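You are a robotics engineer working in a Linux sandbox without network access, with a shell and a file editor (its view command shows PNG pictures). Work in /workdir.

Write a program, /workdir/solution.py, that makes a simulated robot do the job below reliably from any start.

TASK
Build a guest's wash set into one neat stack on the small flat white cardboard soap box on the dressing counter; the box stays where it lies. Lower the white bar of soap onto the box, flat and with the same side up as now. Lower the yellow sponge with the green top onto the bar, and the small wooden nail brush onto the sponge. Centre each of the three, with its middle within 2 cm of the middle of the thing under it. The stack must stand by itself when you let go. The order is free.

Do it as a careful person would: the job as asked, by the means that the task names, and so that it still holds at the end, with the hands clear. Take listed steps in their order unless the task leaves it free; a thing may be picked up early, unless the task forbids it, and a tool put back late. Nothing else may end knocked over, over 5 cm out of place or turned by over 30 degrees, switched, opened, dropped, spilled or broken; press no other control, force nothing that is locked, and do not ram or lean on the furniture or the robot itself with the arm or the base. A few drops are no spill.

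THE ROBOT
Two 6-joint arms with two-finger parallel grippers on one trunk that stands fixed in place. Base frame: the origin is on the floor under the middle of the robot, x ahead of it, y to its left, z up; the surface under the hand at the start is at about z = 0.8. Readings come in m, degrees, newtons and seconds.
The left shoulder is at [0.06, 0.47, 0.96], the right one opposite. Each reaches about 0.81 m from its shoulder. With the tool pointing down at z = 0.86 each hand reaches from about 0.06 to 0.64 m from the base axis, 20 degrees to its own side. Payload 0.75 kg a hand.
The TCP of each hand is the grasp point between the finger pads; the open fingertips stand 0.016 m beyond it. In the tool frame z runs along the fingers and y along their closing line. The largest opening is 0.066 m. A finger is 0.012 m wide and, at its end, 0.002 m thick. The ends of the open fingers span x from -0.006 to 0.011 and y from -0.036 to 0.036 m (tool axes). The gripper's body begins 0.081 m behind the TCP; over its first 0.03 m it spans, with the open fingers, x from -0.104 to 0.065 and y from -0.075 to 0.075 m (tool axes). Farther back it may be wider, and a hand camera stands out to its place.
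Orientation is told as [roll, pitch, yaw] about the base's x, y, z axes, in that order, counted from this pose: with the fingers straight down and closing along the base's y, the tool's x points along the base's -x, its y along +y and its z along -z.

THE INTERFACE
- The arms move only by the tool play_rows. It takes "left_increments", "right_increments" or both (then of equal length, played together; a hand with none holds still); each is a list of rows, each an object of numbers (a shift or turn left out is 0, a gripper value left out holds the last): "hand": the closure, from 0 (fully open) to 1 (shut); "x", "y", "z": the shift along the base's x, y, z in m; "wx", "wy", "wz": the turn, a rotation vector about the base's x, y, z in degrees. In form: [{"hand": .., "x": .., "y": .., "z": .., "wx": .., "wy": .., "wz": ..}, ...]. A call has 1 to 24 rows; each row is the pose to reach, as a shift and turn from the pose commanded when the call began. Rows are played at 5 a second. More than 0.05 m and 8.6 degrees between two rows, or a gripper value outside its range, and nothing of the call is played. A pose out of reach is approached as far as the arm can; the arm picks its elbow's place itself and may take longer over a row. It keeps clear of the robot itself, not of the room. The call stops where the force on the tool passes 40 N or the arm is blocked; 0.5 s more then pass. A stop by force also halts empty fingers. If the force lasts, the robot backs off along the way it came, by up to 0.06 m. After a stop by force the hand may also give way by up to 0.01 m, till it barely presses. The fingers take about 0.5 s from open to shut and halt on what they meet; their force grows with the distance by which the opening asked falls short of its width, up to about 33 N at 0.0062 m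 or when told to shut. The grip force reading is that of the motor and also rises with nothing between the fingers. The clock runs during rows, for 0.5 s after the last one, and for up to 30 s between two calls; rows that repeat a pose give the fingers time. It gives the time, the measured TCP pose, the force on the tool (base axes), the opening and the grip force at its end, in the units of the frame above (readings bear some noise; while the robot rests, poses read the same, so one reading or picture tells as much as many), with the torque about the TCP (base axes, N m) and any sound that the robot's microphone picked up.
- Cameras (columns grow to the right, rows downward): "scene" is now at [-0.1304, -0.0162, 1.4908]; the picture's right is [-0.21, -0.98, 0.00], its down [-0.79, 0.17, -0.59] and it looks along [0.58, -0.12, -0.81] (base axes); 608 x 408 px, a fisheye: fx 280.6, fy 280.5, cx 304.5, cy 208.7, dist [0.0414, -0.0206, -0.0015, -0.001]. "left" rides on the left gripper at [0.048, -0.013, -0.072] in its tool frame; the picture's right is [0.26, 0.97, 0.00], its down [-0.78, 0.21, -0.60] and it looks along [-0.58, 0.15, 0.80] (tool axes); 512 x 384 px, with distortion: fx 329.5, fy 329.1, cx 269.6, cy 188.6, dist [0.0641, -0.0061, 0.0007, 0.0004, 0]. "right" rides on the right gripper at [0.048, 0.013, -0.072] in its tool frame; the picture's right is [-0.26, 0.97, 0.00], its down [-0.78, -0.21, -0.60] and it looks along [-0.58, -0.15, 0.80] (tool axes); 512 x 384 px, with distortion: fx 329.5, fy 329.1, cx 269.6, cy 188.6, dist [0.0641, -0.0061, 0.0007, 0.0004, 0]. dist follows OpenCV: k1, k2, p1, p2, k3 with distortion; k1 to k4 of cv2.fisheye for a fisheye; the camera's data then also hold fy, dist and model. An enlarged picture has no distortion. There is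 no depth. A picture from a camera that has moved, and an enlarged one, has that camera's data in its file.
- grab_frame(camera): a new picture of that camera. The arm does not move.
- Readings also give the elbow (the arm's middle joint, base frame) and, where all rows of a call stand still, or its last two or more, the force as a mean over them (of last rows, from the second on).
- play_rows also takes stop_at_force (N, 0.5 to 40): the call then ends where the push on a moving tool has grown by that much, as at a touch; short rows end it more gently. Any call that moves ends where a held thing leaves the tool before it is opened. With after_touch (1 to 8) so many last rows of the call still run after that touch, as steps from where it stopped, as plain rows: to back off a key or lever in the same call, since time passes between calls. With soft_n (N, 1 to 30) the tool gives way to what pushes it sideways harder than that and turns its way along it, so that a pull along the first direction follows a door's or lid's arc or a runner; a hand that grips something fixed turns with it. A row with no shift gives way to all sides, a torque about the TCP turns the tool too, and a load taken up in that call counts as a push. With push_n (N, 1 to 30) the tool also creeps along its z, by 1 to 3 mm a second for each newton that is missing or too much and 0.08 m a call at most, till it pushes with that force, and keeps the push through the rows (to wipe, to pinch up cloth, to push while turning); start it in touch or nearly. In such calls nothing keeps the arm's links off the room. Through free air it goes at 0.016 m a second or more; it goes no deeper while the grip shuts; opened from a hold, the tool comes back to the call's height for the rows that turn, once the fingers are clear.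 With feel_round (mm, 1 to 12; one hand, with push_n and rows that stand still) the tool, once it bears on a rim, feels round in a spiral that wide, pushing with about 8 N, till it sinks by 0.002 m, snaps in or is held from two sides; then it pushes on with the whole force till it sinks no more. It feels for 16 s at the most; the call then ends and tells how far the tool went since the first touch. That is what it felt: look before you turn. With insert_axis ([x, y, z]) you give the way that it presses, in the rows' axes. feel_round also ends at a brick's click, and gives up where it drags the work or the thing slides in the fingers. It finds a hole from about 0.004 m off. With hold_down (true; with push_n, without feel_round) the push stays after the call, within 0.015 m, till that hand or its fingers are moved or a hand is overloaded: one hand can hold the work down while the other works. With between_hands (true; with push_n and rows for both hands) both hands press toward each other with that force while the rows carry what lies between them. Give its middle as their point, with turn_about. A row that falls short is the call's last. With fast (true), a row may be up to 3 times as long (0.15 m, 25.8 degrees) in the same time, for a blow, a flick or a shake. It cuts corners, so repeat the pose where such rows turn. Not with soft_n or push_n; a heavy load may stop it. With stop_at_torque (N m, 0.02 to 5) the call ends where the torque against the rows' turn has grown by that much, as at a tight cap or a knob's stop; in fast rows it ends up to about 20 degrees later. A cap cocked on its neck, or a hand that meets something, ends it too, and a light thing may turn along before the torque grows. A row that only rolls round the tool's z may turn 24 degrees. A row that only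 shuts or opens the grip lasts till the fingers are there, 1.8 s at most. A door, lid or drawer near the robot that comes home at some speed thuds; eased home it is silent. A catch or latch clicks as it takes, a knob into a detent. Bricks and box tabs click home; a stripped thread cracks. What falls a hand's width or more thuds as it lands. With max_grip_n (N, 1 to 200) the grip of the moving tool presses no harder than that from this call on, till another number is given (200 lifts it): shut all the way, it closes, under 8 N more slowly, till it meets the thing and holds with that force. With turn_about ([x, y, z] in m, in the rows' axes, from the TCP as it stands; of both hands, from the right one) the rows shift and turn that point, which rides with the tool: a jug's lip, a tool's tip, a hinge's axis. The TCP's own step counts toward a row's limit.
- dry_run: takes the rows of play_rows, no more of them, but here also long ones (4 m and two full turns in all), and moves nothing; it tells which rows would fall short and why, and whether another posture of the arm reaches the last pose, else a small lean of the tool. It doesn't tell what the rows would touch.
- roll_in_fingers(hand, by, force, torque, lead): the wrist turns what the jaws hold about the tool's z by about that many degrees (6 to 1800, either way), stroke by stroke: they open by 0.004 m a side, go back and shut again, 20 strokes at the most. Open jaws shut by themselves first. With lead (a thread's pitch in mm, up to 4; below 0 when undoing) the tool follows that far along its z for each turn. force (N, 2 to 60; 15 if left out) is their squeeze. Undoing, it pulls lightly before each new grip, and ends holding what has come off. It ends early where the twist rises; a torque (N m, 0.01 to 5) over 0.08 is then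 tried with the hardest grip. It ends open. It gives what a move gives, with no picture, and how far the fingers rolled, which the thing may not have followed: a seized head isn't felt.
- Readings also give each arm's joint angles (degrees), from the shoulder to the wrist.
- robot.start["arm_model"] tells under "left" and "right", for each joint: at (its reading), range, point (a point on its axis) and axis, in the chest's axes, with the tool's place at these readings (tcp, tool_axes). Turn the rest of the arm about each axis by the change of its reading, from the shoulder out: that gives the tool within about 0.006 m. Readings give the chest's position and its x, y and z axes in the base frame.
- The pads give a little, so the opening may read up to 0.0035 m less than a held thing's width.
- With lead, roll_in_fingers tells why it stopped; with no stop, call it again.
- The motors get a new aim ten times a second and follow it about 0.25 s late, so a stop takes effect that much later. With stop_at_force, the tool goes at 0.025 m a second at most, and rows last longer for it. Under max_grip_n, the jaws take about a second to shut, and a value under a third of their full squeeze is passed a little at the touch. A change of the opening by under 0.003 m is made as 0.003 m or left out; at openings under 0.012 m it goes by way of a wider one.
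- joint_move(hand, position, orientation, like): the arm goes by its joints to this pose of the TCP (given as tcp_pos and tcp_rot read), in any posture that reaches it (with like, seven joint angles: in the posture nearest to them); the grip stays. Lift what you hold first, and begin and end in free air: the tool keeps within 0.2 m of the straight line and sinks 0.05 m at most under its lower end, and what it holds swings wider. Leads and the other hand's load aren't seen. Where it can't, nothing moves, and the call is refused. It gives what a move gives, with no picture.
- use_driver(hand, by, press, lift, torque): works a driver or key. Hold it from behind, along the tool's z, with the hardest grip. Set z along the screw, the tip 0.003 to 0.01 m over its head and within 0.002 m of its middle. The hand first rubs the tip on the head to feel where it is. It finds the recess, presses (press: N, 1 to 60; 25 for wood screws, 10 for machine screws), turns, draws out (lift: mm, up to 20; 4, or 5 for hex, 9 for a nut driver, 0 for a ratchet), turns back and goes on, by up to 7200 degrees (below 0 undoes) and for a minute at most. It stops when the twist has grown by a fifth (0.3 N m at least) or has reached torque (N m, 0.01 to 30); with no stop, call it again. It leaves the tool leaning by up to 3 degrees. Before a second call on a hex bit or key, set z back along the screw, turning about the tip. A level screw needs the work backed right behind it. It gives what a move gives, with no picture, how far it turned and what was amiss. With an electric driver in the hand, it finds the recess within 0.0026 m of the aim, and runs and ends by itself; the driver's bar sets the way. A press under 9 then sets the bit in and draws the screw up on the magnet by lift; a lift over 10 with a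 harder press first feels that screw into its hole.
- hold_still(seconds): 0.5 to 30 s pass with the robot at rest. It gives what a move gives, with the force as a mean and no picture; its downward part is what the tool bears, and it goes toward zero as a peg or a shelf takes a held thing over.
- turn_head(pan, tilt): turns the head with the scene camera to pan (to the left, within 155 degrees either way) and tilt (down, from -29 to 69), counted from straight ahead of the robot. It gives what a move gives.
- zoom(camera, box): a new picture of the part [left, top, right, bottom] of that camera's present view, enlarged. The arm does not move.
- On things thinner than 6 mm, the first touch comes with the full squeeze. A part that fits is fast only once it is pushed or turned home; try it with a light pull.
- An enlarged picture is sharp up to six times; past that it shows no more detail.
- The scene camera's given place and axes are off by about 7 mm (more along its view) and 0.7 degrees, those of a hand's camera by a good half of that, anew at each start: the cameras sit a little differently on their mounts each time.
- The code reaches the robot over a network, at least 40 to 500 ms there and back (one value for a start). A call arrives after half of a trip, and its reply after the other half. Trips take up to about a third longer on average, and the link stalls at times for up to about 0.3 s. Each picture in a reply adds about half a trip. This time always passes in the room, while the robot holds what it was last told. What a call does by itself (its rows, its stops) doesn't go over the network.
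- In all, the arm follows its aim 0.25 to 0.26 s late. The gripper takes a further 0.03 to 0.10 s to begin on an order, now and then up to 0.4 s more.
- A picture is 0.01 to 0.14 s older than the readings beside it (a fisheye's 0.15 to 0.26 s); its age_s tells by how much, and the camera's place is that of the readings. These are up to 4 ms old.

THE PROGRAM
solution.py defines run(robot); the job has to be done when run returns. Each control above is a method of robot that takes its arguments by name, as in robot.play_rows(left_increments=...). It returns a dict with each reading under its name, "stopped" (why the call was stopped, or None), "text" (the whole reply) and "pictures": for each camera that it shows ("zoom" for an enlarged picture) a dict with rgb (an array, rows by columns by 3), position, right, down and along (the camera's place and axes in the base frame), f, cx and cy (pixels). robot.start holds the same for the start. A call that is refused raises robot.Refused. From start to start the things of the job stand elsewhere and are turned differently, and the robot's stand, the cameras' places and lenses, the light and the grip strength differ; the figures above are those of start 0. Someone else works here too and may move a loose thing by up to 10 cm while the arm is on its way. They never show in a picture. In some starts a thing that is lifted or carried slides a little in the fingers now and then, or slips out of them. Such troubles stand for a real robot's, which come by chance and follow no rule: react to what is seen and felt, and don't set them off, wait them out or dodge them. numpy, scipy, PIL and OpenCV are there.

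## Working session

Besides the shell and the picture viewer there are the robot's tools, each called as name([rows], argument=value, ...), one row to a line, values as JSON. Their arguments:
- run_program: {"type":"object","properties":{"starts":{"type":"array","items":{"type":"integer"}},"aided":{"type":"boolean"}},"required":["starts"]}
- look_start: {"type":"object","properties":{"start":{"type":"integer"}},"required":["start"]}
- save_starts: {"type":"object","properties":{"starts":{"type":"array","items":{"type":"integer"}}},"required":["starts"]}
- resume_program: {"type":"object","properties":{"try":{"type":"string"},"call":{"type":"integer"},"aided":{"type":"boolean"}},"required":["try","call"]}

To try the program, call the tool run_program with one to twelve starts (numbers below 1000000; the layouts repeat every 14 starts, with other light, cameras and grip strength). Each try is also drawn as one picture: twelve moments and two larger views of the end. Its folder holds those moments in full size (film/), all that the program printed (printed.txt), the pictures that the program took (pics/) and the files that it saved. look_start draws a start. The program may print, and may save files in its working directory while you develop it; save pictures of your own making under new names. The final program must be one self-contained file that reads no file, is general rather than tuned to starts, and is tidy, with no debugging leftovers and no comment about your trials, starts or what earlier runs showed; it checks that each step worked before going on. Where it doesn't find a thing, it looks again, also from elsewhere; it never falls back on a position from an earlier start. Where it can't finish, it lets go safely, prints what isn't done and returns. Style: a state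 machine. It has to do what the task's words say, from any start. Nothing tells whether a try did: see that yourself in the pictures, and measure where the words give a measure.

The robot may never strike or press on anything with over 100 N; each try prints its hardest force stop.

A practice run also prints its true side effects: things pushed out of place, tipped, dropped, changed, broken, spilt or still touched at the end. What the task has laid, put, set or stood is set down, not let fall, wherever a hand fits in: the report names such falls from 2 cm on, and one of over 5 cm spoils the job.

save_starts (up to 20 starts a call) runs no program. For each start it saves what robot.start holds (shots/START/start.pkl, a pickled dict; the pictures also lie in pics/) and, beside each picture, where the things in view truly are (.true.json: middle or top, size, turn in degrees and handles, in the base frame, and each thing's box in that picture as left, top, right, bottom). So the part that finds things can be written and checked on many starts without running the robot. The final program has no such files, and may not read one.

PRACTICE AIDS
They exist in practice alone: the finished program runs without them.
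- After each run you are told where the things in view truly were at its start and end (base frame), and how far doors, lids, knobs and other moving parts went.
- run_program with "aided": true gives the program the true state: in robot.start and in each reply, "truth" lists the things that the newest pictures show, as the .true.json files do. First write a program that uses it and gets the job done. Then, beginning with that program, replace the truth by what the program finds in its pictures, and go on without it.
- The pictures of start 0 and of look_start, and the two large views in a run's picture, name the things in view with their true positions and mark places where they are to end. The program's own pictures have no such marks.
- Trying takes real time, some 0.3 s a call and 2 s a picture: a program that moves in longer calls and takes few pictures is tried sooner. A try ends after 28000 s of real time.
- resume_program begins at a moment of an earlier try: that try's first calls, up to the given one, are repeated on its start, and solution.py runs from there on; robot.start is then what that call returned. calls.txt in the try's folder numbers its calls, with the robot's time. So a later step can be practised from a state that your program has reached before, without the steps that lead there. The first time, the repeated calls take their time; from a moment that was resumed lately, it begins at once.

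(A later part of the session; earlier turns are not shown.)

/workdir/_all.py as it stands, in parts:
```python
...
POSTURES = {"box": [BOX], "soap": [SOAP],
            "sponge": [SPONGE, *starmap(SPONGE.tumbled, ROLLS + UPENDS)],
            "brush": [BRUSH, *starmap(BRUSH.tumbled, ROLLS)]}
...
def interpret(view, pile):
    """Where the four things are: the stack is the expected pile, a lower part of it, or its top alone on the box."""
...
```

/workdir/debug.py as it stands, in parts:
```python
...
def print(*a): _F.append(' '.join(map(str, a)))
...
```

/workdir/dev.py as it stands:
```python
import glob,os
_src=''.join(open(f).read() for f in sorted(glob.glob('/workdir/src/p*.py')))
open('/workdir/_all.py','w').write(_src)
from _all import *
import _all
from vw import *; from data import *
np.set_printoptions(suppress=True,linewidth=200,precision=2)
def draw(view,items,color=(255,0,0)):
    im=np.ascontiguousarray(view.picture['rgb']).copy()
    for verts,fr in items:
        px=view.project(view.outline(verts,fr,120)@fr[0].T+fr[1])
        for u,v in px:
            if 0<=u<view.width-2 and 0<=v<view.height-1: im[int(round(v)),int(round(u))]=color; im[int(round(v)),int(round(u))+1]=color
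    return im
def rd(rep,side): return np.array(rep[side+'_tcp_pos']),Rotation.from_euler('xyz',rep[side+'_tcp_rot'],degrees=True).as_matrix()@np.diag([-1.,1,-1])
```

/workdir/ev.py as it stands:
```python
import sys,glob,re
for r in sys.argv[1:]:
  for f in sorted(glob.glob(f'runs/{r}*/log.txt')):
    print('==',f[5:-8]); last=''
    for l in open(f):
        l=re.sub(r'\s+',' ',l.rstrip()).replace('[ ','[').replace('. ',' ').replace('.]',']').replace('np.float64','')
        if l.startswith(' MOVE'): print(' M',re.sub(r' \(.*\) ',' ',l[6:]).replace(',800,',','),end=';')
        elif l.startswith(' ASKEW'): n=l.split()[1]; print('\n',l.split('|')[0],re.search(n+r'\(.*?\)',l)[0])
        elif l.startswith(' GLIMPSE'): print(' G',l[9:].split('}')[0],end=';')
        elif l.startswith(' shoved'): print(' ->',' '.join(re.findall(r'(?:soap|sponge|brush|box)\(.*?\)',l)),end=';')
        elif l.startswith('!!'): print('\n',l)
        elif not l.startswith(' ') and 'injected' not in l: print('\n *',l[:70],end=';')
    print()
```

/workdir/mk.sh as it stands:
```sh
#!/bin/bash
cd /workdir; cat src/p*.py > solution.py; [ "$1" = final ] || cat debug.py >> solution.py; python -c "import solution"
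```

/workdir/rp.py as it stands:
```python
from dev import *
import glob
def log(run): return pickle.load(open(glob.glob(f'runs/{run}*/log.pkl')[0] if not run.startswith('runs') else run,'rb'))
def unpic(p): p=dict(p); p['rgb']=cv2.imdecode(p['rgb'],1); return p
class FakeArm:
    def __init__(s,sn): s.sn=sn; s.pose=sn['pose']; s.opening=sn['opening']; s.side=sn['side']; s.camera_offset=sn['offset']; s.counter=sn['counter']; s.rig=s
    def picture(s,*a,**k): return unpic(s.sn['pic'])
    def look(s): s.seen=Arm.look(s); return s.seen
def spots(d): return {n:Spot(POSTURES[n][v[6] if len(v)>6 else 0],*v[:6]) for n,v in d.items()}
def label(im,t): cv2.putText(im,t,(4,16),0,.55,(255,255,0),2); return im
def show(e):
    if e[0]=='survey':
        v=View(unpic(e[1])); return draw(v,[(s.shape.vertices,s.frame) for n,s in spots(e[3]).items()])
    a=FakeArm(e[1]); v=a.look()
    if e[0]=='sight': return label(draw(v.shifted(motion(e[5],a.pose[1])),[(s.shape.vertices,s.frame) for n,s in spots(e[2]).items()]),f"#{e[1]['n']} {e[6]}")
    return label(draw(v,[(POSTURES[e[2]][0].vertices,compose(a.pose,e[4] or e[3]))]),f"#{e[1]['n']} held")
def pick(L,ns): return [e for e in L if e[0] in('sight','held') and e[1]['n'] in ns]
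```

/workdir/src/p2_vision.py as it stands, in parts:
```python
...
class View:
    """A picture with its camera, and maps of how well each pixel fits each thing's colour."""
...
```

```bash
cd /workdir && ./mk.sh && cat t_survey.py | head -20; cat t_po.py | head -20; timeout 500 python t_po.py 024_start45 021 2>&1 | tail -12 | cut -c1-200
```

```text
from dev import *
import time
D=load(); ims=[]
for k in D:
    for e in (D[k][0],):
        t=time.process_time(); v=View(e['pic']); locate.log.clear()
        T=interpret(v,{'box':Spot(.45,.1,.8,0)}); t=time.process_time()-t
        err={n:np.r_[(s.point-e['truth'][n][0])[:2]*1000,wrap(s.yaw-e['truth'][n][1],180)] for n,s in T.items()}
        m=np.mean(list(err.values()),0)
        fd=free_distance(v,T)
        print(k,round(t,1),len(T),m.round(1),np.abs(np.array(list(err.values()))-m).max(0).round(1),'edge',GRID_X[front_edge(from_above(v,v.tones[2],.8),T)].round(3),' '.join(f'{n[0][:2]}{q}' for n,q,*_ in locate.log))
        im=np.dstack([from_above(v,v.rgb[...,c],.8) for c in range(3)]); im[fd==0]*=[1,.3,.3]; im[fd>.06]*=[.8,1,.8]; ims.append(im[::-1,::-1].astype('u1'))
print(locate.log)
sheet(ims,4,'v/a.png',0.8,1.1)
from rp import *
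import sys,glob,time
import _all
R=[]
_l=_all.likeness
def lk(view,group,support):
    r=_l(view,group,support); n,s=list(group.items())[-1]; R.append((n,len(group),POSTURES[n].index(s.shape),r)); return r
_all.likeness=lk
if '-a' in sys.argv: _all.CERTAIN=2
for r in [a for a in sys.argv[1:] if a[0]!='-']:
  for f in sorted(glob.glob(f'runs/{r}*/log.pkl')):
    last=None; print('==',f[5:-8])
    for e in log(f):
        if e[0]!='survey' or e[1].get('model')=='radial': continue
        T=e[4]; key=[(c[0]*200).round().tolist() for c in T.values()]
        if key==last: continue
        last=key; R.clear(); t=time.process_time()
        S=interpret(View(unpic(e[1])),spots(e[2])); o=[]
        off=S['box'].point-T['box'][0] if 'box' in S else 0
        for n in LAYERS[1:]:
   soa^ p0 t11 d-1,1 53 | spo^ p1 t+5 d2,1 93 | bru p3 t90 d-3,-0 75/60/73/93 5s
   soa^ p0 t0 d-4,-1 42 | spo^ p1 t+1 d1,0 56/81/49/77/66/39 | bru^ p3 t88 d1,-0 69/41/55/86 10s
== 021_start25
   spo p0 t+0 d1,1 86 | bru p0 t0 d-1,-1 97 1s
   spo p2 t+16 d-0,-1 45/38/91 | bru p2 t90 d-1,-0 57/42/88/83 1s
== 021_start26
   spo p0 t+0 d0,2 83/46/35/52/49/31 | bru p0 t0 d-2,-1 97 1s
   soa p0 t169 d1,3 100 | spo p0 t+0 d0,2 83/46/34/51/49/31 | bru p0 t0 d-2,-2 97 2s
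   soa p0 t169 d1,3 100 | spo p0 t+0 d-0,2 83/46/34/51/49/31 | bru p1 t180 d-1,5 53/75/45/60 2s
== 021_start35
   spo p0 t+0 d0,-2 89 | bru p0 t0 d2,1 95 1s
   spo p3 t+16 d-1,-3 39/39/63/84/47/42 | bru p0 t0 d2,1 96 1s
```

```bash
cd /workdir && cat > t_reg.py <<'E'
from rp import *
import sys,glob
bad=0;n=0
for r in sys.argv[1:]:
  for f in sorted(glob.glob(f'runs/{r}*/log.pkl')):
    S=[e for e in log(f) if e[0]=='survey' and e[1].get('model')!='radial']
    for k in {0,len(S)-1}:
        e=S[k]; R=interpret(View(unpic(e[1])),spots(e[2])); T=e[4]; n+=1
        off=R['box'].point-T['box'][0] if 'box' in R else 0
        err={m:round(np.linalg.norm((s.point-T[m][0]-off)[:2])*1e3) for m,s in R.items()}
        if len(R)<4 or max(err.values())>6 or any(s.shape is not POSTURES[m][0] for m,s in R.items()): bad+=1; print(f[5:-8],k,err,[POSTURES[m].index(s.shape) for m,s in R.items()])
print(bad,'of',n)
E
timeout 550 python t_reg.py 016 017 024
```

```text
016_start28 0 {'box': 0, 'soap': 6, 'sponge': 3, 'brush': 7} [0, 0, 0, 0]
016_start29 30 {'box': 0, 'soap': 4, 'brush': 4} [0, 0, 3]
017_start32 5 {'box': 0, 'soap': 3, 'sponge': 4, 'brush': 7} [0, 0, 0, 0]
017_start33 0 {'box': 0, 'soap': 7, 'sponge': 6, 'brush': 8} [0, 0, 0, 0]
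017_start33 15 {'box': 0, 'sponge': 6, 'brush': 8} [0, 0, 0]
017_start35 4 {'box': 0, 'soap': 1, 'sponge': 1, 'brush': 7} [0, 0, 0, 0]
024_start40 0 {'box': 0, 'soap': 6, 'sponge': 3, 'brush': 7} [0, 0, 0, 0]
024_start41 20 {'box': 0, 'soap': 3, 'sponge': 4, 'brush': 3} [0, 0, 0, 1]
024_start43 0 {'box': 0, 'soap': 5, 'sponge': 3, 'brush': 7} [0, 0, 0, 0]
024_start43 4 {'box': 0, 'soap': 2, 'sponge': 1, 'brush': 10} [0, 0, 0, 0]
024_start44 0 {'box': 0, 'soap': 3, 'sponge': 7, 'brush': 2} [0, 0, 0, 0]
024_start45 0 {'box': 0, 'soap': 7, 'sponge': 2, 'brush': 7} [0, 0, 0, 0]
024_start45 12 {'box': 0, 'soap': 4, 'sponge': 1, 'brush': 2} [0, 0, 1, 3]
13 of 40
```

run_program(starts=[48,49,50,51,52,53,54,55], aided=true)

```text
start 48: the program ran to its end; ended at 419 s after 340 calls; force stops 0; side effects: none; picture: runs/025_start48/film.png
truly, at the start (base frame, m): bar of soap middle [0.448, -0.116, 0.815], turned 0.0 degrees; soap box middle [0.478, 0.097, 0.817], turned 5.0 degrees; sponge middle [0.358, 0.15, 0.816]; nail brush middle [0.34, -0.056, 0.817], turned 0.0 degrees; dryer switch middle [0.652, 0.171, 0.847], slid to -0.0 (shut 0.0, open 0.014); gold ring middle [0.62, -0.02, 0.807], turned -90.0 degrees; trinket dish middle [0.62, -0.02, 0.809], turned -90.0 degrees; top middle drawer middle [0.492, 0.28, 0.667], slid to 0.0 (shut 0.0, open 0.41); powder brush middle [0.65, 0.39, 0.873], turned -90.0 degrees; silver bangle middle [0.585, -0.135, 0.806], turned -90.0 degrees; plum hair dryer middle [0.687, 0.227, 0.833], turned -90.0 degrees; wide counter drawer middle [0.491, -0.19, 0.685], slid to 0.0 (shut 0.0, open 0.41); comb middle [0.64, -0.265, 0.802], turned -52.0 degrees
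truly, at the end (base frame, m): bar of soap middle [0.48, 0.098, 0.849], turned -173.0 degrees; soap box middle [0.478, 0.097, 0.817], turned 5.0 degrees; sponge middle [0.474, 0.098, 0.88]; nail brush middle [0.474, 0.097, 0.912], turned -4.0 degrees; powder brush middle [0.65, 0.39, 0.873], turned -90.0 degrees; lid middle [0.625, -0.425, 0.848], turned -80.0 degrees; body butter jar middle [0.625, -0.425, 0.825], turned -80.0 degrees; pink hair roller middle [0.62, -0.55, 0.834], turned -90.0 degrees; toothbrush head middle [0.714, -0.395, 0.992], turned -90.0 degrees; pink hair roller middle [0.605, -0.615, 0.834], turned -90.0 degrees; toothbrush button middle [0.7, -0.395, 0.904], slid to -0.0 (shut 0.0, open 0.002); top middle drawer middle [0.492, 0.28, 0.667], slid to 0.0 (shut 0.0, open 0.41); comb middle [0.64, -0.265, 0.802], turned -52.0 degrees
truly, parts that move: dryer switch slides from 0 (shut) to 14 (open) mm: -0 at the start, -0 to -0 on the way, -0 at the end; top middle drawer slides from 0 (shut) to 410 (open) mm: 0 at the start, 0 to 0 on the way, 0 at the end; wide counter drawer slides from 0 (shut) to 410 (open) mm: 0 at the start, 0 to 0 on the way, 0 at the end; toothbrush button slides from 0 (shut) to 2 (open) mm: -0 at the start, -0 to -0 on the way, -0 at the end; cleaner start key slides from 0 (shut) to 2 (open) mm: -0 at the start, -0 to -0 on the way, -0 at the end; jewelry cleaner lid turns from 0 (shut) to 104 (open) degrees: -0 at the start, -0 to -0 on the way, -0 at the end
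GRASP: a move was stopped: stopped in row 3 (r; The stack stands. soap(-2,-1,32,y2,t0) sponge(6,-1,31,y-11,t+1) brush(0,1,32,y0,t4)

start 49: the program ran to its end; ended at 319 s after 224 calls; force stops 0; side effects: none; picture: runs/025_start49/film.png
truly, at the start (base frame, m): bar of soap middle [0.498, 0.005, 0.815], turned 0.0 degrees; soap box middle [0.416, 0.115, 0.817], turned 166.0 degrees; sponge middle [0.429, 0.208, 0.816]; nail brush middle [0.321, 0.028, 0.817], turned 0.0 degrees; pink hair roller middle [0.605, -0.615, 0.834], turned -90.0 degrees; pink hair roller middle [0.62, -0.55, 0.834], turned -90.0 degrees; powder brush middle [0.65, 0.39, 0.873], turned -90.0 degrees; dryer switch middle [0.652, 0.171, 0.847], slid to -0.0 (shut 0.0, open 0.014); lid middle [0.625, -0.425, 0.848], turned -80.0 degrees; top right drawer middle [0.492, -0.65, 0.668], slid to 0.0 (shut 0.0, open 0.41); hand mirror middle [0.642, -0.75, 0.806], turned -48.0 degrees; roller heater switch middle [0.735, -0.674, 0.862], slid to 0.0 (shut 0.0, open 0.018); body butter jar middle [0.625, -0.425, 0.825], turned -80.0 degrees; toothbrush head middle [0.714, -0.395, 0.992], turned -90.0 degrees; top middle drawer middle [0.492, 0.28, 0.667], slid to 0.0 (shut 0.0, open 0.41)
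truly, at the end (base frame, m): bar of soap middle [0.418, 0.116, 0.849], turned -15.0 degrees; soap box middle [0.416, 0.115, 0.817], turned 166.0 degrees; sponge middle [0.41, 0.123, 0.879]; nail brush middle [0.409, 0.126, 0.912], turned -16.0 degrees; lid middle [0.625, -0.425, 0.848], turned -80.0 degrees; powder brush middle [0.65, 0.39, 0.873], turned -90.0 degrees; body butter jar middle [0.625, -0.425, 0.825], turned -80.0 degrees; pink hair roller middle [0.62, -0.55, 0.834], turned -90.0 degrees; pink hair roller middle [0.605, -0.615, 0.834], turned -90.0 degrees; toothbrush head middle [0.714, -0.395, 0.992], turned -90.0 degrees; toothbrush button middle [0.7, -0.395, 0.904], slid to -0.0 (shut 0.0, open 0.002); top middle drawer middle [0.492, 0.28, 0.667], slid to 0.0 (shut 0.0, open 0.41); comb middle [0.64, -0.265, 0.802], turned -52.0 degrees; electric toothbrush middle [0.715, -0.395, 0.884], turned -90.0 degrees
truly, parts that move: dryer switch slides from 0 (shut) to 14 (open) mm: -0 at the start, -0 to -0 on the way, -0 at the end; top right drawer slides from 0 (shut) to 410 (open) mm: 0 at the start, 0 to 0 on the way, 0 at the end; roller heater switch slides from 0 (shut) to 18 (open) mm: 0 at the start, 0 to 0 on the way, 0 at the end; top middle drawer slides from 0 (shut) to 410 (open) mm: 0 at the start, 0 to 0 on the way, 0 at the end; toothbrush button slides from 0 (shut) to 2 (open) mm: -0 at the start, -0 to -0 on the way, -0 at the end; wide counter drawer slides from 0 (shut) to 410 (open) mm: 0 at the start, 0 to 0 on the way, 0 at the end; cleaner start key slides from 0 (shut) to 2 (open) mm: -0 at the start, -0 to -0 on the way, -0 at the end; jewelry cleaner lid turns from 0 (shut) to 104 (open) degrees: -0 at the start,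 -0 to -0 on the way, -0 at the end
The stack stands. soap(2,1,32,y-1,t0) sponge(-10,5,30,y2,t+3) brush(-2,3,33,y-3,t8)

start 50: the program ran to its end; ended at 591 s after 442 calls; force stops 0; side effects: none; picture: runs/025_start50/film.png
truly, at the start (base frame, m): bar of soap middle [0.493, -0.02, 0.815], turned 0.0 degrees; soap box middle [0.5, 0.11, 0.817], turned -90.0 degrees; sponge middle [0.409, 0.195, 0.816]; nail brush middle [0.331, -0.007, 0.817], turned 0.0 degrees; silver bangle middle [0.585, -0.135, 0.806], turned -90.0 degrees; gold ring middle [0.62, -0.02, 0.807], turned -90.0 degrees; trinket dish middle [0.62, -0.02, 0.809], turned -90.0 degrees; dryer switch middle [0.652, 0.171, 0.847], slid to -0.0 (shut 0.0, open 0.014); powder brush middle [0.65, 0.39, 0.873], turned -90.0 degrees; wide counter drawer middle [0.491, -0.19, 0.685], slid to 0.0 (shut 0.0, open 0.41); top middle drawer middle [0.492, 0.28, 0.667], slid to 0.0 (shut 0.0, open 0.41); comb middle [0.64, -0.265, 0.802], turned -52.0 degrees; plum hair dryer middle [0.687, 0.227, 0.833], turned -90.0 degrees
truly, at the end (base frame, m): bar of soap middle [0.498, 0.111, 0.849], turned 91.0 degrees; soap box middle [0.5, 0.11, 0.817], turned -90.0 degrees; sponge middle [0.494, 0.111, 0.879]; nail brush middle [0.499, 0.114, 0.912], turned -73.0 degrees; lid middle [0.625, -0.425, 0.848], turned -80.0 degrees; powder brush middle [0.65, 0.39, 0.873], turned -90.0 degrees; body butter jar middle [0.625, -0.425, 0.825], turned -80.0 degrees; pink hair roller middle [0.62, -0.55, 0.834], turned -90.0 degrees; pink hair roller middle [0.605, -0.615, 0.834], turned -90.0 degrees; toothbrush head middle [0.714, -0.395, 0.992], turned -90.0 degrees; comb middle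 [0.64, -0.265, 0.802], turned -52.0 degrees; top middle drawer middle [0.492, 0.28, 0.667], slid to 0.0 (shut 0.0, open 0.41); electric toothbrush middle [0.715, -0.395, 0.884], turned -90.0 degrees
truly, parts that move: dryer switch slides from 0 (shut) to 14 (open) mm: -0 at the start, -0 to -0 on the way, -0 at the end; wide counter drawer slides from 0 (shut) to 410 (open) mm: 0 at the start, 0 to 0 on the way, 0 at the end; top middle drawer slides from 0 (shut) to 410 (open) mm: 0 at the start, 0 to 0 on the way, 0 at the end; cleaner start key slides from 0 (shut) to 2 (open) mm: -0 at the start, -0 to -0 on the way, -0 at the end; jewelry cleaner lid turns from 0 (shut) to 104 (open) degrees: -0 at the start, -0 to -0 on the way, -0 at the end; second middle drawer slides from 0 (shut) to 410 (open) mm: 0 at the start, 0 to 0 on the way, 0 at the end
CARRY: a move was stopped: stopped in row 6 (l; GRASP: the fingers do not close on the sponge; The stack stands. soap(1,2,32,y1,t0) sponge(0,4,30,y15,t+1) brush(3,-5,33,y1,t2)

start 51: the program ran to its end; ended at 387 s after 299 calls; force stops 0; side effects: none; picture: runs/025_start51/film.png
truly, at the start (base frame, m): bar of soap middle [0.486, -0.106, 0.815], turned 0.0 degrees; soap box middle [0.412, 0.07, 0.817], turned -169.0 degrees; sponge middle [0.39, 0.291, 0.816]; nail brush middle [0.361, 0.175, 0.817], turned 0.0 degrees; pink hair roller middle [0.605, -0.565, 0.834], turned -90.0 degrees; pink hair roller middle [0.62, -0.5, 0.834], turned -90.0 degrees; top right drawer middle [0.492, -0.6, 0.668], slid to 0.0 (shut 0.0, open 0.41); hand mirror middle [0.642, -0.7, 0.806], turned -48.0 degrees; roller heater switch middle [0.735, -0.624, 0.862], slid to 0.0 (shut 0.0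, open 0.018); lid middle [0.625, -0.375, 0.848], turned -80.0 degrees; body butter jar middle [0.625, -0.375, 0.825], turned -80.0 degrees; dryer switch middle [0.652, 0.221, 0.847], slid to -0.0 (shut 0.0, open 0.014); pink hair roller middle [0.791, -0.632, 0.864], turned -90.0 degrees; powder brush middle [0.65, 0.44, 0.873], turned -90.0 degrees; hot roller heater middle [0.803, -0.57, 0.828], turned -90.0 degrees
truly, at the end (base frame, m): bar of soap middle [0.412, 0.071, 0.849], turned -168.0 degrees; soap box middle [0.412, 0.07, 0.817], turned -169.0 degrees; sponge middle [0.411, 0.072, 0.88]; nail brush middle [0.412, 0.067, 0.912], turned 13.0 degrees; lid middle [0.625, -0.375, 0.848], turned -80.0 degrees; powder brush middle [0.65, 0.44, 0.873], turned -90.0 degrees; pink hair roller middle [0.62, -0.5, 0.834], turned -90.0 degrees; pink hair roller middle [0.605, -0.565, 0.834], turned -90.0 degrees; body butter jar middle [0.625, -0.375, 0.825], turned -80.0 degrees; top middle drawer middle [0.492, 0.33, 0.667], slid to 0.0 (shut 0.0, open 0.41); toothbrush head middle [0.714, -0.345, 0.992], turned -90.0 degrees; toothbrush button middle [0.7, -0.345, 0.904], slid to -0.0 (shut 0.0, open 0.002); dryer switch middle [0.652, 0.221, 0.847], slid to -0.0 (shut 0.0, open 0.014)
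truly, parts that move: top right drawer slides from 0 (shut) to 410 (open) mm: 0 at the start, 0 to 0 on the way, 0 at the end; roller heater switch slides from 0 (shut) to 18 (open) mm: 0 at the start, 0 to 0 on the way, 0 at the end; dryer switch slides from 0 (shut) to 14 (open) mm: -0 at the start, -0 to -0 on the way, -0 at the end; top middle drawer slides from 0 (shut) to 410 (open) mm: 0 at the start, 0 to 0 on the way, 0 at the end; toothbrush button slides from 0 (shut) to 2 (open) mm: -0 at the start, -0 to -0 on the way, -0 at the end; wide counter drawer slides from 0 (shut) to 410 (open) mm: 0 at the start, 0 to 0 on the way, 0 at the end; cleaner start key slides from 0 (shut) to 2 (open) mm: -0 at the start, -0 to -0 on the way, -0 at the end; jewelry cleaner lid turns from 0 (shut) to 104 (open) degrees: -0 at the start, -0 to -0 on the way, -0 at the end
The stack stands. soap(-0,-1,32,y1,t0) sponge(1,-1,31,y1,t+1) brush(0,5,32,y0,t4)

start 52: the program ran to its end; ended at 390 s after 293 calls; force stops 0; side effects: none; picture: runs/025_start52/film.png
truly, at the start (base frame, m): bar of soap middle [0.493, -0.039, 0.815], turned 0.0 degrees; soap box middle [0.359, 0.114, 0.817], turned 176.0 degrees; sponge middle [0.391, 0.261, 0.816]; nail brush middle [0.343, -0.051, 0.817], turned 0.0 degrees; silver bangle middle [0.585, -0.135, 0.806], turned -90.0 degrees; gold ring middle [0.62, -0.02, 0.807], turned -90.0 degrees; trinket dish middle [0.62, -0.02, 0.809], turned -90.0 degrees; wide counter drawer middle [0.491, -0.19, 0.685], slid to 0.0 (shut 0.0, open 0.41); dryer switch middle [0.652, 0.171, 0.847], slid to -0.0 (shut 0.0, open 0.014); powder brush middle [0.65, 0.39, 0.873], turned -90.0 degrees; top middle drawer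 middle [0.492, 0.28, 0.667], slid to 0.0 (shut 0.0, open 0.41); comb middle [0.64, -0.265, 0.802], turned -52.0 degrees; plum hair dryer middle [0.687, 0.227, 0.833], turned -90.0 degrees; lid middle [0.625, -0.425, 0.848], turned -80.0 degrees
truly, at the end (base frame, m): bar of soap middle [0.358, 0.113, 0.849], turned 177.0 degrees; soap box middle [0.359, 0.114, 0.817], turned 176.0 degrees; sponge middle [0.358, 0.114, 0.88]; nail brush middle [0.358, 0.116, 0.913], turned -5.0 degrees; lid middle [0.625, -0.425, 0.848], turned -80.0 degrees; powder brush middle [0.65, 0.39, 0.873], turned -90.0 degrees; body butter jar middle [0.625, -0.425, 0.825], turned -80.0 degrees; pink hair roller middle [0.62, -0.55, 0.834], turned -90.0 degrees; pink hair roller middle [0.605, -0.615, 0.834], turned -90.0 degrees; toothbrush head middle [0.714, -0.395, 0.992], turned -90.0 degrees; top middle drawer middle [0.492, 0.28, 0.667], slid to 0.0 (shut 0.0, open 0.41); comb middle [0.64, -0.265, 0.802], turned -52.0 degrees; electric toothbrush middle [0.715, -0.395, 0.884], turned -90.0 degrees
truly, parts that move: wide counter drawer slides from 0 (shut) to 410 (open) mm: 0 at the start, 0 to 0 on the way, 0 at the end; dryer switch slides from 0 (shut) to 14 (open) mm: -0 at the start, -0 to -0 on the way, -0 at the end; top middle drawer slides from 0 (shut) to 410 (open) mm: 0 at the start, 0 to 0 on the way, 0 at the end; cleaner start key slides from 0 (shut) to 2 (open) mm: -0 at the start, -0 to -0 on the way, -0 at the end; jewelry cleaner lid turns from 0 (shut) to 104 (open) degrees: -0 at the start, -0 to -0 on the way, -0 at the end; second middle drawer slides from 0 (shut) to 410 (open) mm: 0 at the start, 0 to 0 on the way, 0 at the end
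The stack stands. soap(1,1,32,y1,t0) sponge(0,-1,31,y-6,t+0) brush(0,-2,33,y4,t1)

start 53: the program ran to its end; ended at 543 s after 347 calls; force stops 0; side effects: none; picture: runs/025_start53/film.png
truly, at the start (base frame, m): bar of soap middle [0.399, -0.025, 0.815], turned 0.0 degrees; soap box middle [0.465, 0.119, 0.817], turned 172.0 degrees; sponge middle [0.353, 0.139, 0.816]; nail brush middle [0.475, 0.047, 0.817], turned 0.0 degrees; silver bangle middle [0.585, -0.085, 0.806], turned -90.0 degrees; wide counter drawer middle [0.491, -0.14, 0.685], slid to 0.0 (shut 0.0, open 0.41); dryer switch middle [0.652, 0.221, 0.847], slid to -0.0 (shut 0.0, open 0.014); gold ring middle [0.62, 0.03, 0.807], turned -90.0 degrees; trinket dish middle [0.62, 0.03, 0.809], turned -90.0 degrees; comb middle [0.64, -0.215, 0.802], turned -52.0 degrees; powder brush middle [0.65, 0.44, 0.873], turned -90.0 degrees; lid middle [0.625, -0.375, 0.848], turned -80.0 degrees; top middle drawer middle [0.492, 0.33, 0.667], slid to 0.0 (shut 0.0, open 0.41); body butter jar middle [0.625, -0.375, 0.825], turned -80.0 degrees; plum hair dryer middle [0.687, 0.277, 0.833], turned -90.0 degrees; toothbrush head middle [0.714, -0.345, 0.992], turned -90.0 degrees
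truly, at the end (base frame, m): bar of soap middle [0.465, 0.12, 0.849], turned -8.0 degrees; soap box middle [0.465, 0.119, 0.817], turned 172.0 degrees; sponge middle [0.462, 0.131, 0.878]; nail brush middle [0.46, 0.129, 0.912], turned -11.0 degrees; lid middle [0.625, -0.375, 0.848], turned -80.0 degrees; powder brush middle [0.65, 0.44, 0.873], turned -90.0 degrees; pink hair roller middle [0.62, -0.5, 0.834], turned -90.0 degrees; body butter jar middle [0.625, -0.375, 0.825], turned -80.0 degrees; pink hair roller middle [0.605, -0.565, 0.834], turned -90.0 degrees; toothbrush head middle [0.714, -0.345, 0.992], turned -90.0 degrees; toothbrush button middle [0.7, -0.345, 0.904], slid to -0.0 (shut 0.0, open 0.002); top middle drawer middle [0.492, 0.33, 0.667], slid to 0.0 (shut 0.0, open 0.41); dryer switch middle [0.652, 0.221, 0.847], slid to -0.0 (shut 0.0, open 0.014)
truly, parts that move: wide counter drawer slides from 0 (shut) to 410 (open) mm: 0 at the start, 0 to 0 on the way, 0 at the end; dryer switch slides from 0 (shut) to 14 (open) mm: -0 at the start, -0 to -0 on the way, -0 at the end; top middle drawer slides from 0 (shut) to 410 (open) mm: 0 at the start, 0 to 0 on the way, 0 at the end; toothbrush button slides from 0 (shut) to 2 (open) mm: -0 at the start, -0 to -0 on the way, -0 at the end; cleaner start key slides from 0 (shut) to 2 (open) mm: -0 at the start, -0 to -0 on the way, -0 at the end; jewelry cleaner lid turns from 0 (shut) to 104 (open) degrees: -0 at the start, -0 to -0 on the way, -0 at the end; second middle drawer slides from 0 (shut) to 410 (open) mm: 0 at the start, 0 to 0 on the way, 0 at the end
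CARRY: a move was stopped: stopped in row 6 (l; The stack stands. soap(-0,1,32,y0,t0) sponge(-5,10,29,y-2,t+5) brush(-2,-2,34,y-1,t11)

start 54: the program ran to its end; ended at 650 s after 489 calls; force stops 1, the hardest at 40 N; side effects: none; picture: runs/025_start54/film.png
truly, at the start (base frame, m): bar of soap middle [0.415, 0.026, 0.815], turned 0.0 degrees; soap box middle [0.533, 0.174, 0.817], turned -120.0 degrees; sponge middle [0.408, 0.171, 0.816]; nail brush middle [0.429, -0.072, 0.817], turned 0.0 degrees; silver bangle middle [0.635, -0.085, 0.806], turned -90.0 degrees; dryer switch middle [0.702, 0.221, 0.847], slid to -0.0 (shut 0.0, open 0.014); wide counter drawer middle [0.541, -0.14, 0.685], slid to 0.0 (shut 0.0, open 0.41); gold ring middle [0.67, 0.03, 0.807], turned -90.0 degrees; trinket dish middle [0.67, 0.03, 0.809], turned -90.0 degrees; top middle drawer middle [0.542, 0.33, 0.667], slid to 0.0 (shut 0.0, open 0.41); powder brush middle [0.7, 0.44, 0.873], turned -90.0 degrees; comb middle [0.69, -0.215, 0.802], turned -52.0 degrees; plum hair dryer middle [0.737, 0.277, 0.833], turned -90.0 degrees
truly, at the end (base frame, m): bar of soap middle [0.533, 0.173, 0.849], turned -121.0 degrees; soap box middle [0.533, 0.174, 0.817], turned -120.0 degrees; sponge middle [0.527, 0.177, 0.88]; nail brush middle [0.532, 0.173, 0.912], turned -109.0 degrees; powder brush middle [0.7, 0.44, 0.873], turned -90.0 degrees; lid middle [0.675, -0.375, 0.848], turned -80.0 degrees; pink hair roller middle [0.67, -0.5, 0.834], turned -90.0 degrees; pink hair roller middle [0.655, -0.565, 0.834], turned -90.0 degrees; body butter jar middle [0.675, -0.375, 0.825], turned -80.0 degrees
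truly, parts that move: dryer switch slides from 0 (shut) to 14 (open) mm: -0 at the start, -0 to -0 on the way, -0 at the end; wide counter drawer slides from 0 (shut) to 410 (open) mm: 0 at the start, 0 to 0 on the way, 0 at the end; top middle drawer slides from 0 (shut) to 410 (open) mm: 0 at the start, 0 to 0 on the way, 0 at the end; toothbrush button slides from 0 (shut) to 2 (open) mm: -0 at the start, -0 to -0 on the way, -0 at the end; cleaner start key slides from 0 (shut) to 2 (open) mm: -0 at the start, -0 to -0 on the way, -0 at the end; jewelry cleaner lid turns from 0 (shut) to 104 (open) degrees: -0 at the start, -0 to -0 on the way, -0 at the end
CARRY: a move was stopped: stopped in row 17 (; CARRY: a move was stopped: stopped in row 5 (r; RECOVER: a move was stopped: stopped in row 3 ; APPROACH: the brush has moved; The stack stands. soap(1,1,32,y-1,t0) sponge(-0,-7,31,y12,t+0) brush(1,6,32,y0,t179)

start 55: the program ran to its end; ended at 493 s after 391 calls; force stops 0; side effects: none; picture: runs/025_start55/film.png
truly, at the start (base frame, m): bar of soap middle [0.497, -0.058, 0.815], turned 0.0 degrees; soap box middle [0.478, 0.134, 0.817], turned 95.0 degrees; sponge middle [0.314, 0.242, 0.816]; nail brush middle [0.386, -0.03, 0.817], turned 0.0 degrees; silver bangle middle [0.585, -0.135, 0.806], turned -90.0 degrees; dryer switch middle [0.652, 0.171, 0.847], slid to -0.0 (shut 0.0, open 0.014); gold ring middle [0.62, -0.02, 0.807], turned -90.0 degrees; trinket dish middle [0.62, -0.02, 0.809], turned -90.0 degrees; powder brush middle [0.65, 0.39, 0.873], turned -90.0 degrees; wide counter drawer middle [0.491, -0.19, 0.685], slid to 0.0 (shut 0.0, open 0.41); top middle drawer middle [0.492, 0.28, 0.667], slid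 to 0.0 (shut 0.0, open 0.41); plum hair dryer middle [0.687, 0.227, 0.833], turned -90.0 degrees; comb middle [0.64, -0.265, 0.802], turned -52.0 degrees
truly, at the end (base frame, m): bar of soap middle [0.479, 0.133, 0.849], turned 96.0 degrees; soap box middle [0.478, 0.134, 0.817], turned 95.0 degrees; sponge middle [0.473, 0.134, 0.879]; nail brush middle [0.479, 0.135, 0.912], turned -85.0 degrees; lid middle [0.625, -0.425, 0.848], turned -80.0 degrees; powder brush middle [0.65, 0.39, 0.873], turned -90.0 degrees; body butter jar middle [0.625, -0.425, 0.825], turned -80.0 degrees; pink hair roller middle [0.62, -0.55, 0.834], turned -90.0 degrees; pink hair roller middle [0.605, -0.615, 0.834], turned -90.0 degrees; toothbrush head middle [0.714, -0.395, 0.992], turned -90.0 degrees; top middle drawer middle [0.492, 0.28, 0.667], slid to 0.0 (shut 0.0, open 0.41); comb middle [0.64, -0.265, 0.802], turned -52.0 degrees; electric toothbrush middle [0.715, -0.395, 0.884], turned -90.0 degrees
truly, parts that move: dryer switch slides from 0 (shut) to 14 (open) mm: -0 at the start, -0 to -0 on the way, -0 at the end; wide counter drawer slides from 0 (shut) to 410 (open) mm: 0 at the start, 0 to 0 on the way, 0 at the end; top middle drawer slides from 0 (shut) to 410 (open) mm: 0 at the start, 0 to 0 on the way, 0 at the end; cleaner start key slides from 0 (shut) to 2 (open) mm: -0 at the start, -0 to -0 on the way, -0 at the end; jewelry cleaner lid turns from 0 (shut) to 104 (open) degrees: -0 at the start, -0 to -0 on the way, -0 at the end; second middle drawer slides from 0 (shut) to 410 (open) mm: 0 at the start, 0 to 0 on the way, 0 at the end
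APPROACH: the soap has moved; GRASP: the sponge slides in the fingers; The stack stands. soap(-1,-1,32,y1,t0) sponge(2,6,30,y-5,t+1) brush(0,-6,33,y4,t4)
```

```bash
cd /workdir && ls && python ev.py 025 | head -150
```

```text
_all.py
col.py
data.py
debug.py
dev.py
ed.py
err.pkl
ev.py
exp1.py
exp10.py
exp11.py
exp12.py
exp2.py
exp3.py
exp4.py
exp5.py
exp6.py
exp7.py
exp8.py
exp9.py
items.pkl
lib0.py
lib1.py
mk.sh
mkx.sh
pics
rp.py
runs
shots
sm.py
soapA.pkl
soapB.pkl
soapC.pkl
solution.py
src
src_v1
src_v20
src_v21
start0
t1.py
t_33.py
t_aim.py
t_b.py
t_b2.py
t_cl.py
t_err.py
t_find.py
t_finger.py
t_gap.py
t_ink.py
t_ink2.py
t_j.py
t_joint.py
t_let.py
t_low.py
t_low2.py
t_mp.py
t_mp2.py
t_plan.py
t_po.py
t_reg.py
t_rel.py
t_ridge.py
t_seat.py
t_seat2.py
t_seat3.py
t_seat4.py
t_sg.py
t_shape.py
t_shape2.py
t_slip.py
t_soap.py
t_survey.py
t_sv.py
t_sv2.py
t_tr.py
t_v.py
tl.py
tr.py
v
vw.py
== 025_start48
 M soap right 0 20 c5 (370,50,y90);
 * GRASP: a move was stopped: stopped in row 3 (right hand): the held thi; M soap right 0 28 c6 (370,50,y90); M soap left 0 20 c2 (498,109,834,y-175); M sponge left 45 13 c8 (499,109,864,y-5); M brush left 0 28 c2 (495,110,896,y-2);
 * The stack stands.;
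== 025_start49
 M soap left 0 28 c3 (421,138,834,y-14); M sponge left 45 13 c1 (422,137,864,y165); M brush left 0 20 c2 (416,139,896,y-15);
 * The stack stands.;
== 025_start50
 M soap right 0 28 c7 (355,80,y90); M soap left 0 20 c2 (504,111,834,y91); M sponge left 45 13 c8 (504,111,864,y-110);
 * CARRY: a move was stopped: stopped in row 6 (left hand): the held thin; M sponge-SHOVE-p2 left 270 20 c4 (426,277,y134); -> soap(498,111,849,y91,t0) box(500,110,817,y-90,t0) sponge(388,242,816,y135,t+0) brush(331,-7,817,y0,t0); M sponge-p1 left 45 13 c8 (504,111,864,y70);
 * GRASP: the fingers do not close on the sponge; M sponge-p1 left -45 13 c9 (504,111,864,y110); M brush left 0 20 c2 (504,111,896,y-74);
 * The stack stands.;
== 025_start51
 M soap right 0 20 c5 (370,-55,y90); M soap left 0 20 c2 (418,68,834,y-169); M sponge left 45 13 c1 (417,68,864,y11); M brush left 0 20 c3 (417,69,896,y12);
 * The stack stands.;
== 025_start52
 M soap right 0 28 c6 (460,-25,y105); M soap left 0 28 c2 (359,116,834,y175); M sponge left 45 13 c1 (359,115,864,y175); M brush left 0 28 c2 (358,115,896,y-5);
 * The stack stands.;
== 025_start53
 M brush left 0 20 c8 (355,275,y-105); M soap left 0 28 c3 (462,117,834,y-9);
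 * CARRY: a move was stopped: stopped in row 6 (left hand): the held thin; M soap left 0 20 c2 (462,117,834,y-9); M sponge left 45 13 c1 (463,118,864,y-9); M brush left 0 20 c2 (457,120,896,y168);
 * The stack stands.;
== 025_start54
 M soap left 0 28 c3 (529,165,834,y-120); M sponge left 45 13 c1 (529,165,864,y-120); M brush right 0 20 c13 (460,-55,y105); M brush left 0 35 c9 (529,163,896,y78);
 * CARRY: a move was stopped: stopped in row 17 (left hand): the held thi; M brush-p1 right 0 28 c10 (460,-55,y105);
 * CARRY: a move was stopped: stopped in row 5 (right hand): the held thi;
 * RECOVER: a move was stopped: stopped in row 3 (right hand): the force ; M brush-p1 right 0 35 c11 (460,-55,y105);
 * APPROACH: the brush has moved; M brush-p1 right 0 20 c12 (460,-55,y105); M brush-p1 left 0 35 c7 (531,166,896,y71);
 * The stack stands.;
== 025_start55
 M soap right 0 20 c5 (340,65,y90); M soap left 0 20 c2 (467,125,834,y95);
 * APPROACH: the soap has moved; M soap left 0 28 c3 (467,125,834,y95); M sponge left -45 13 c1 (467,125,864,y95);
 * GRASP: the sponge slides in the fingers; M sponge left -45 13 c2 (467,125,864,y95); M brush left 0 28 c2 (467,124,896,y-85);
 * The stack stands.;
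```

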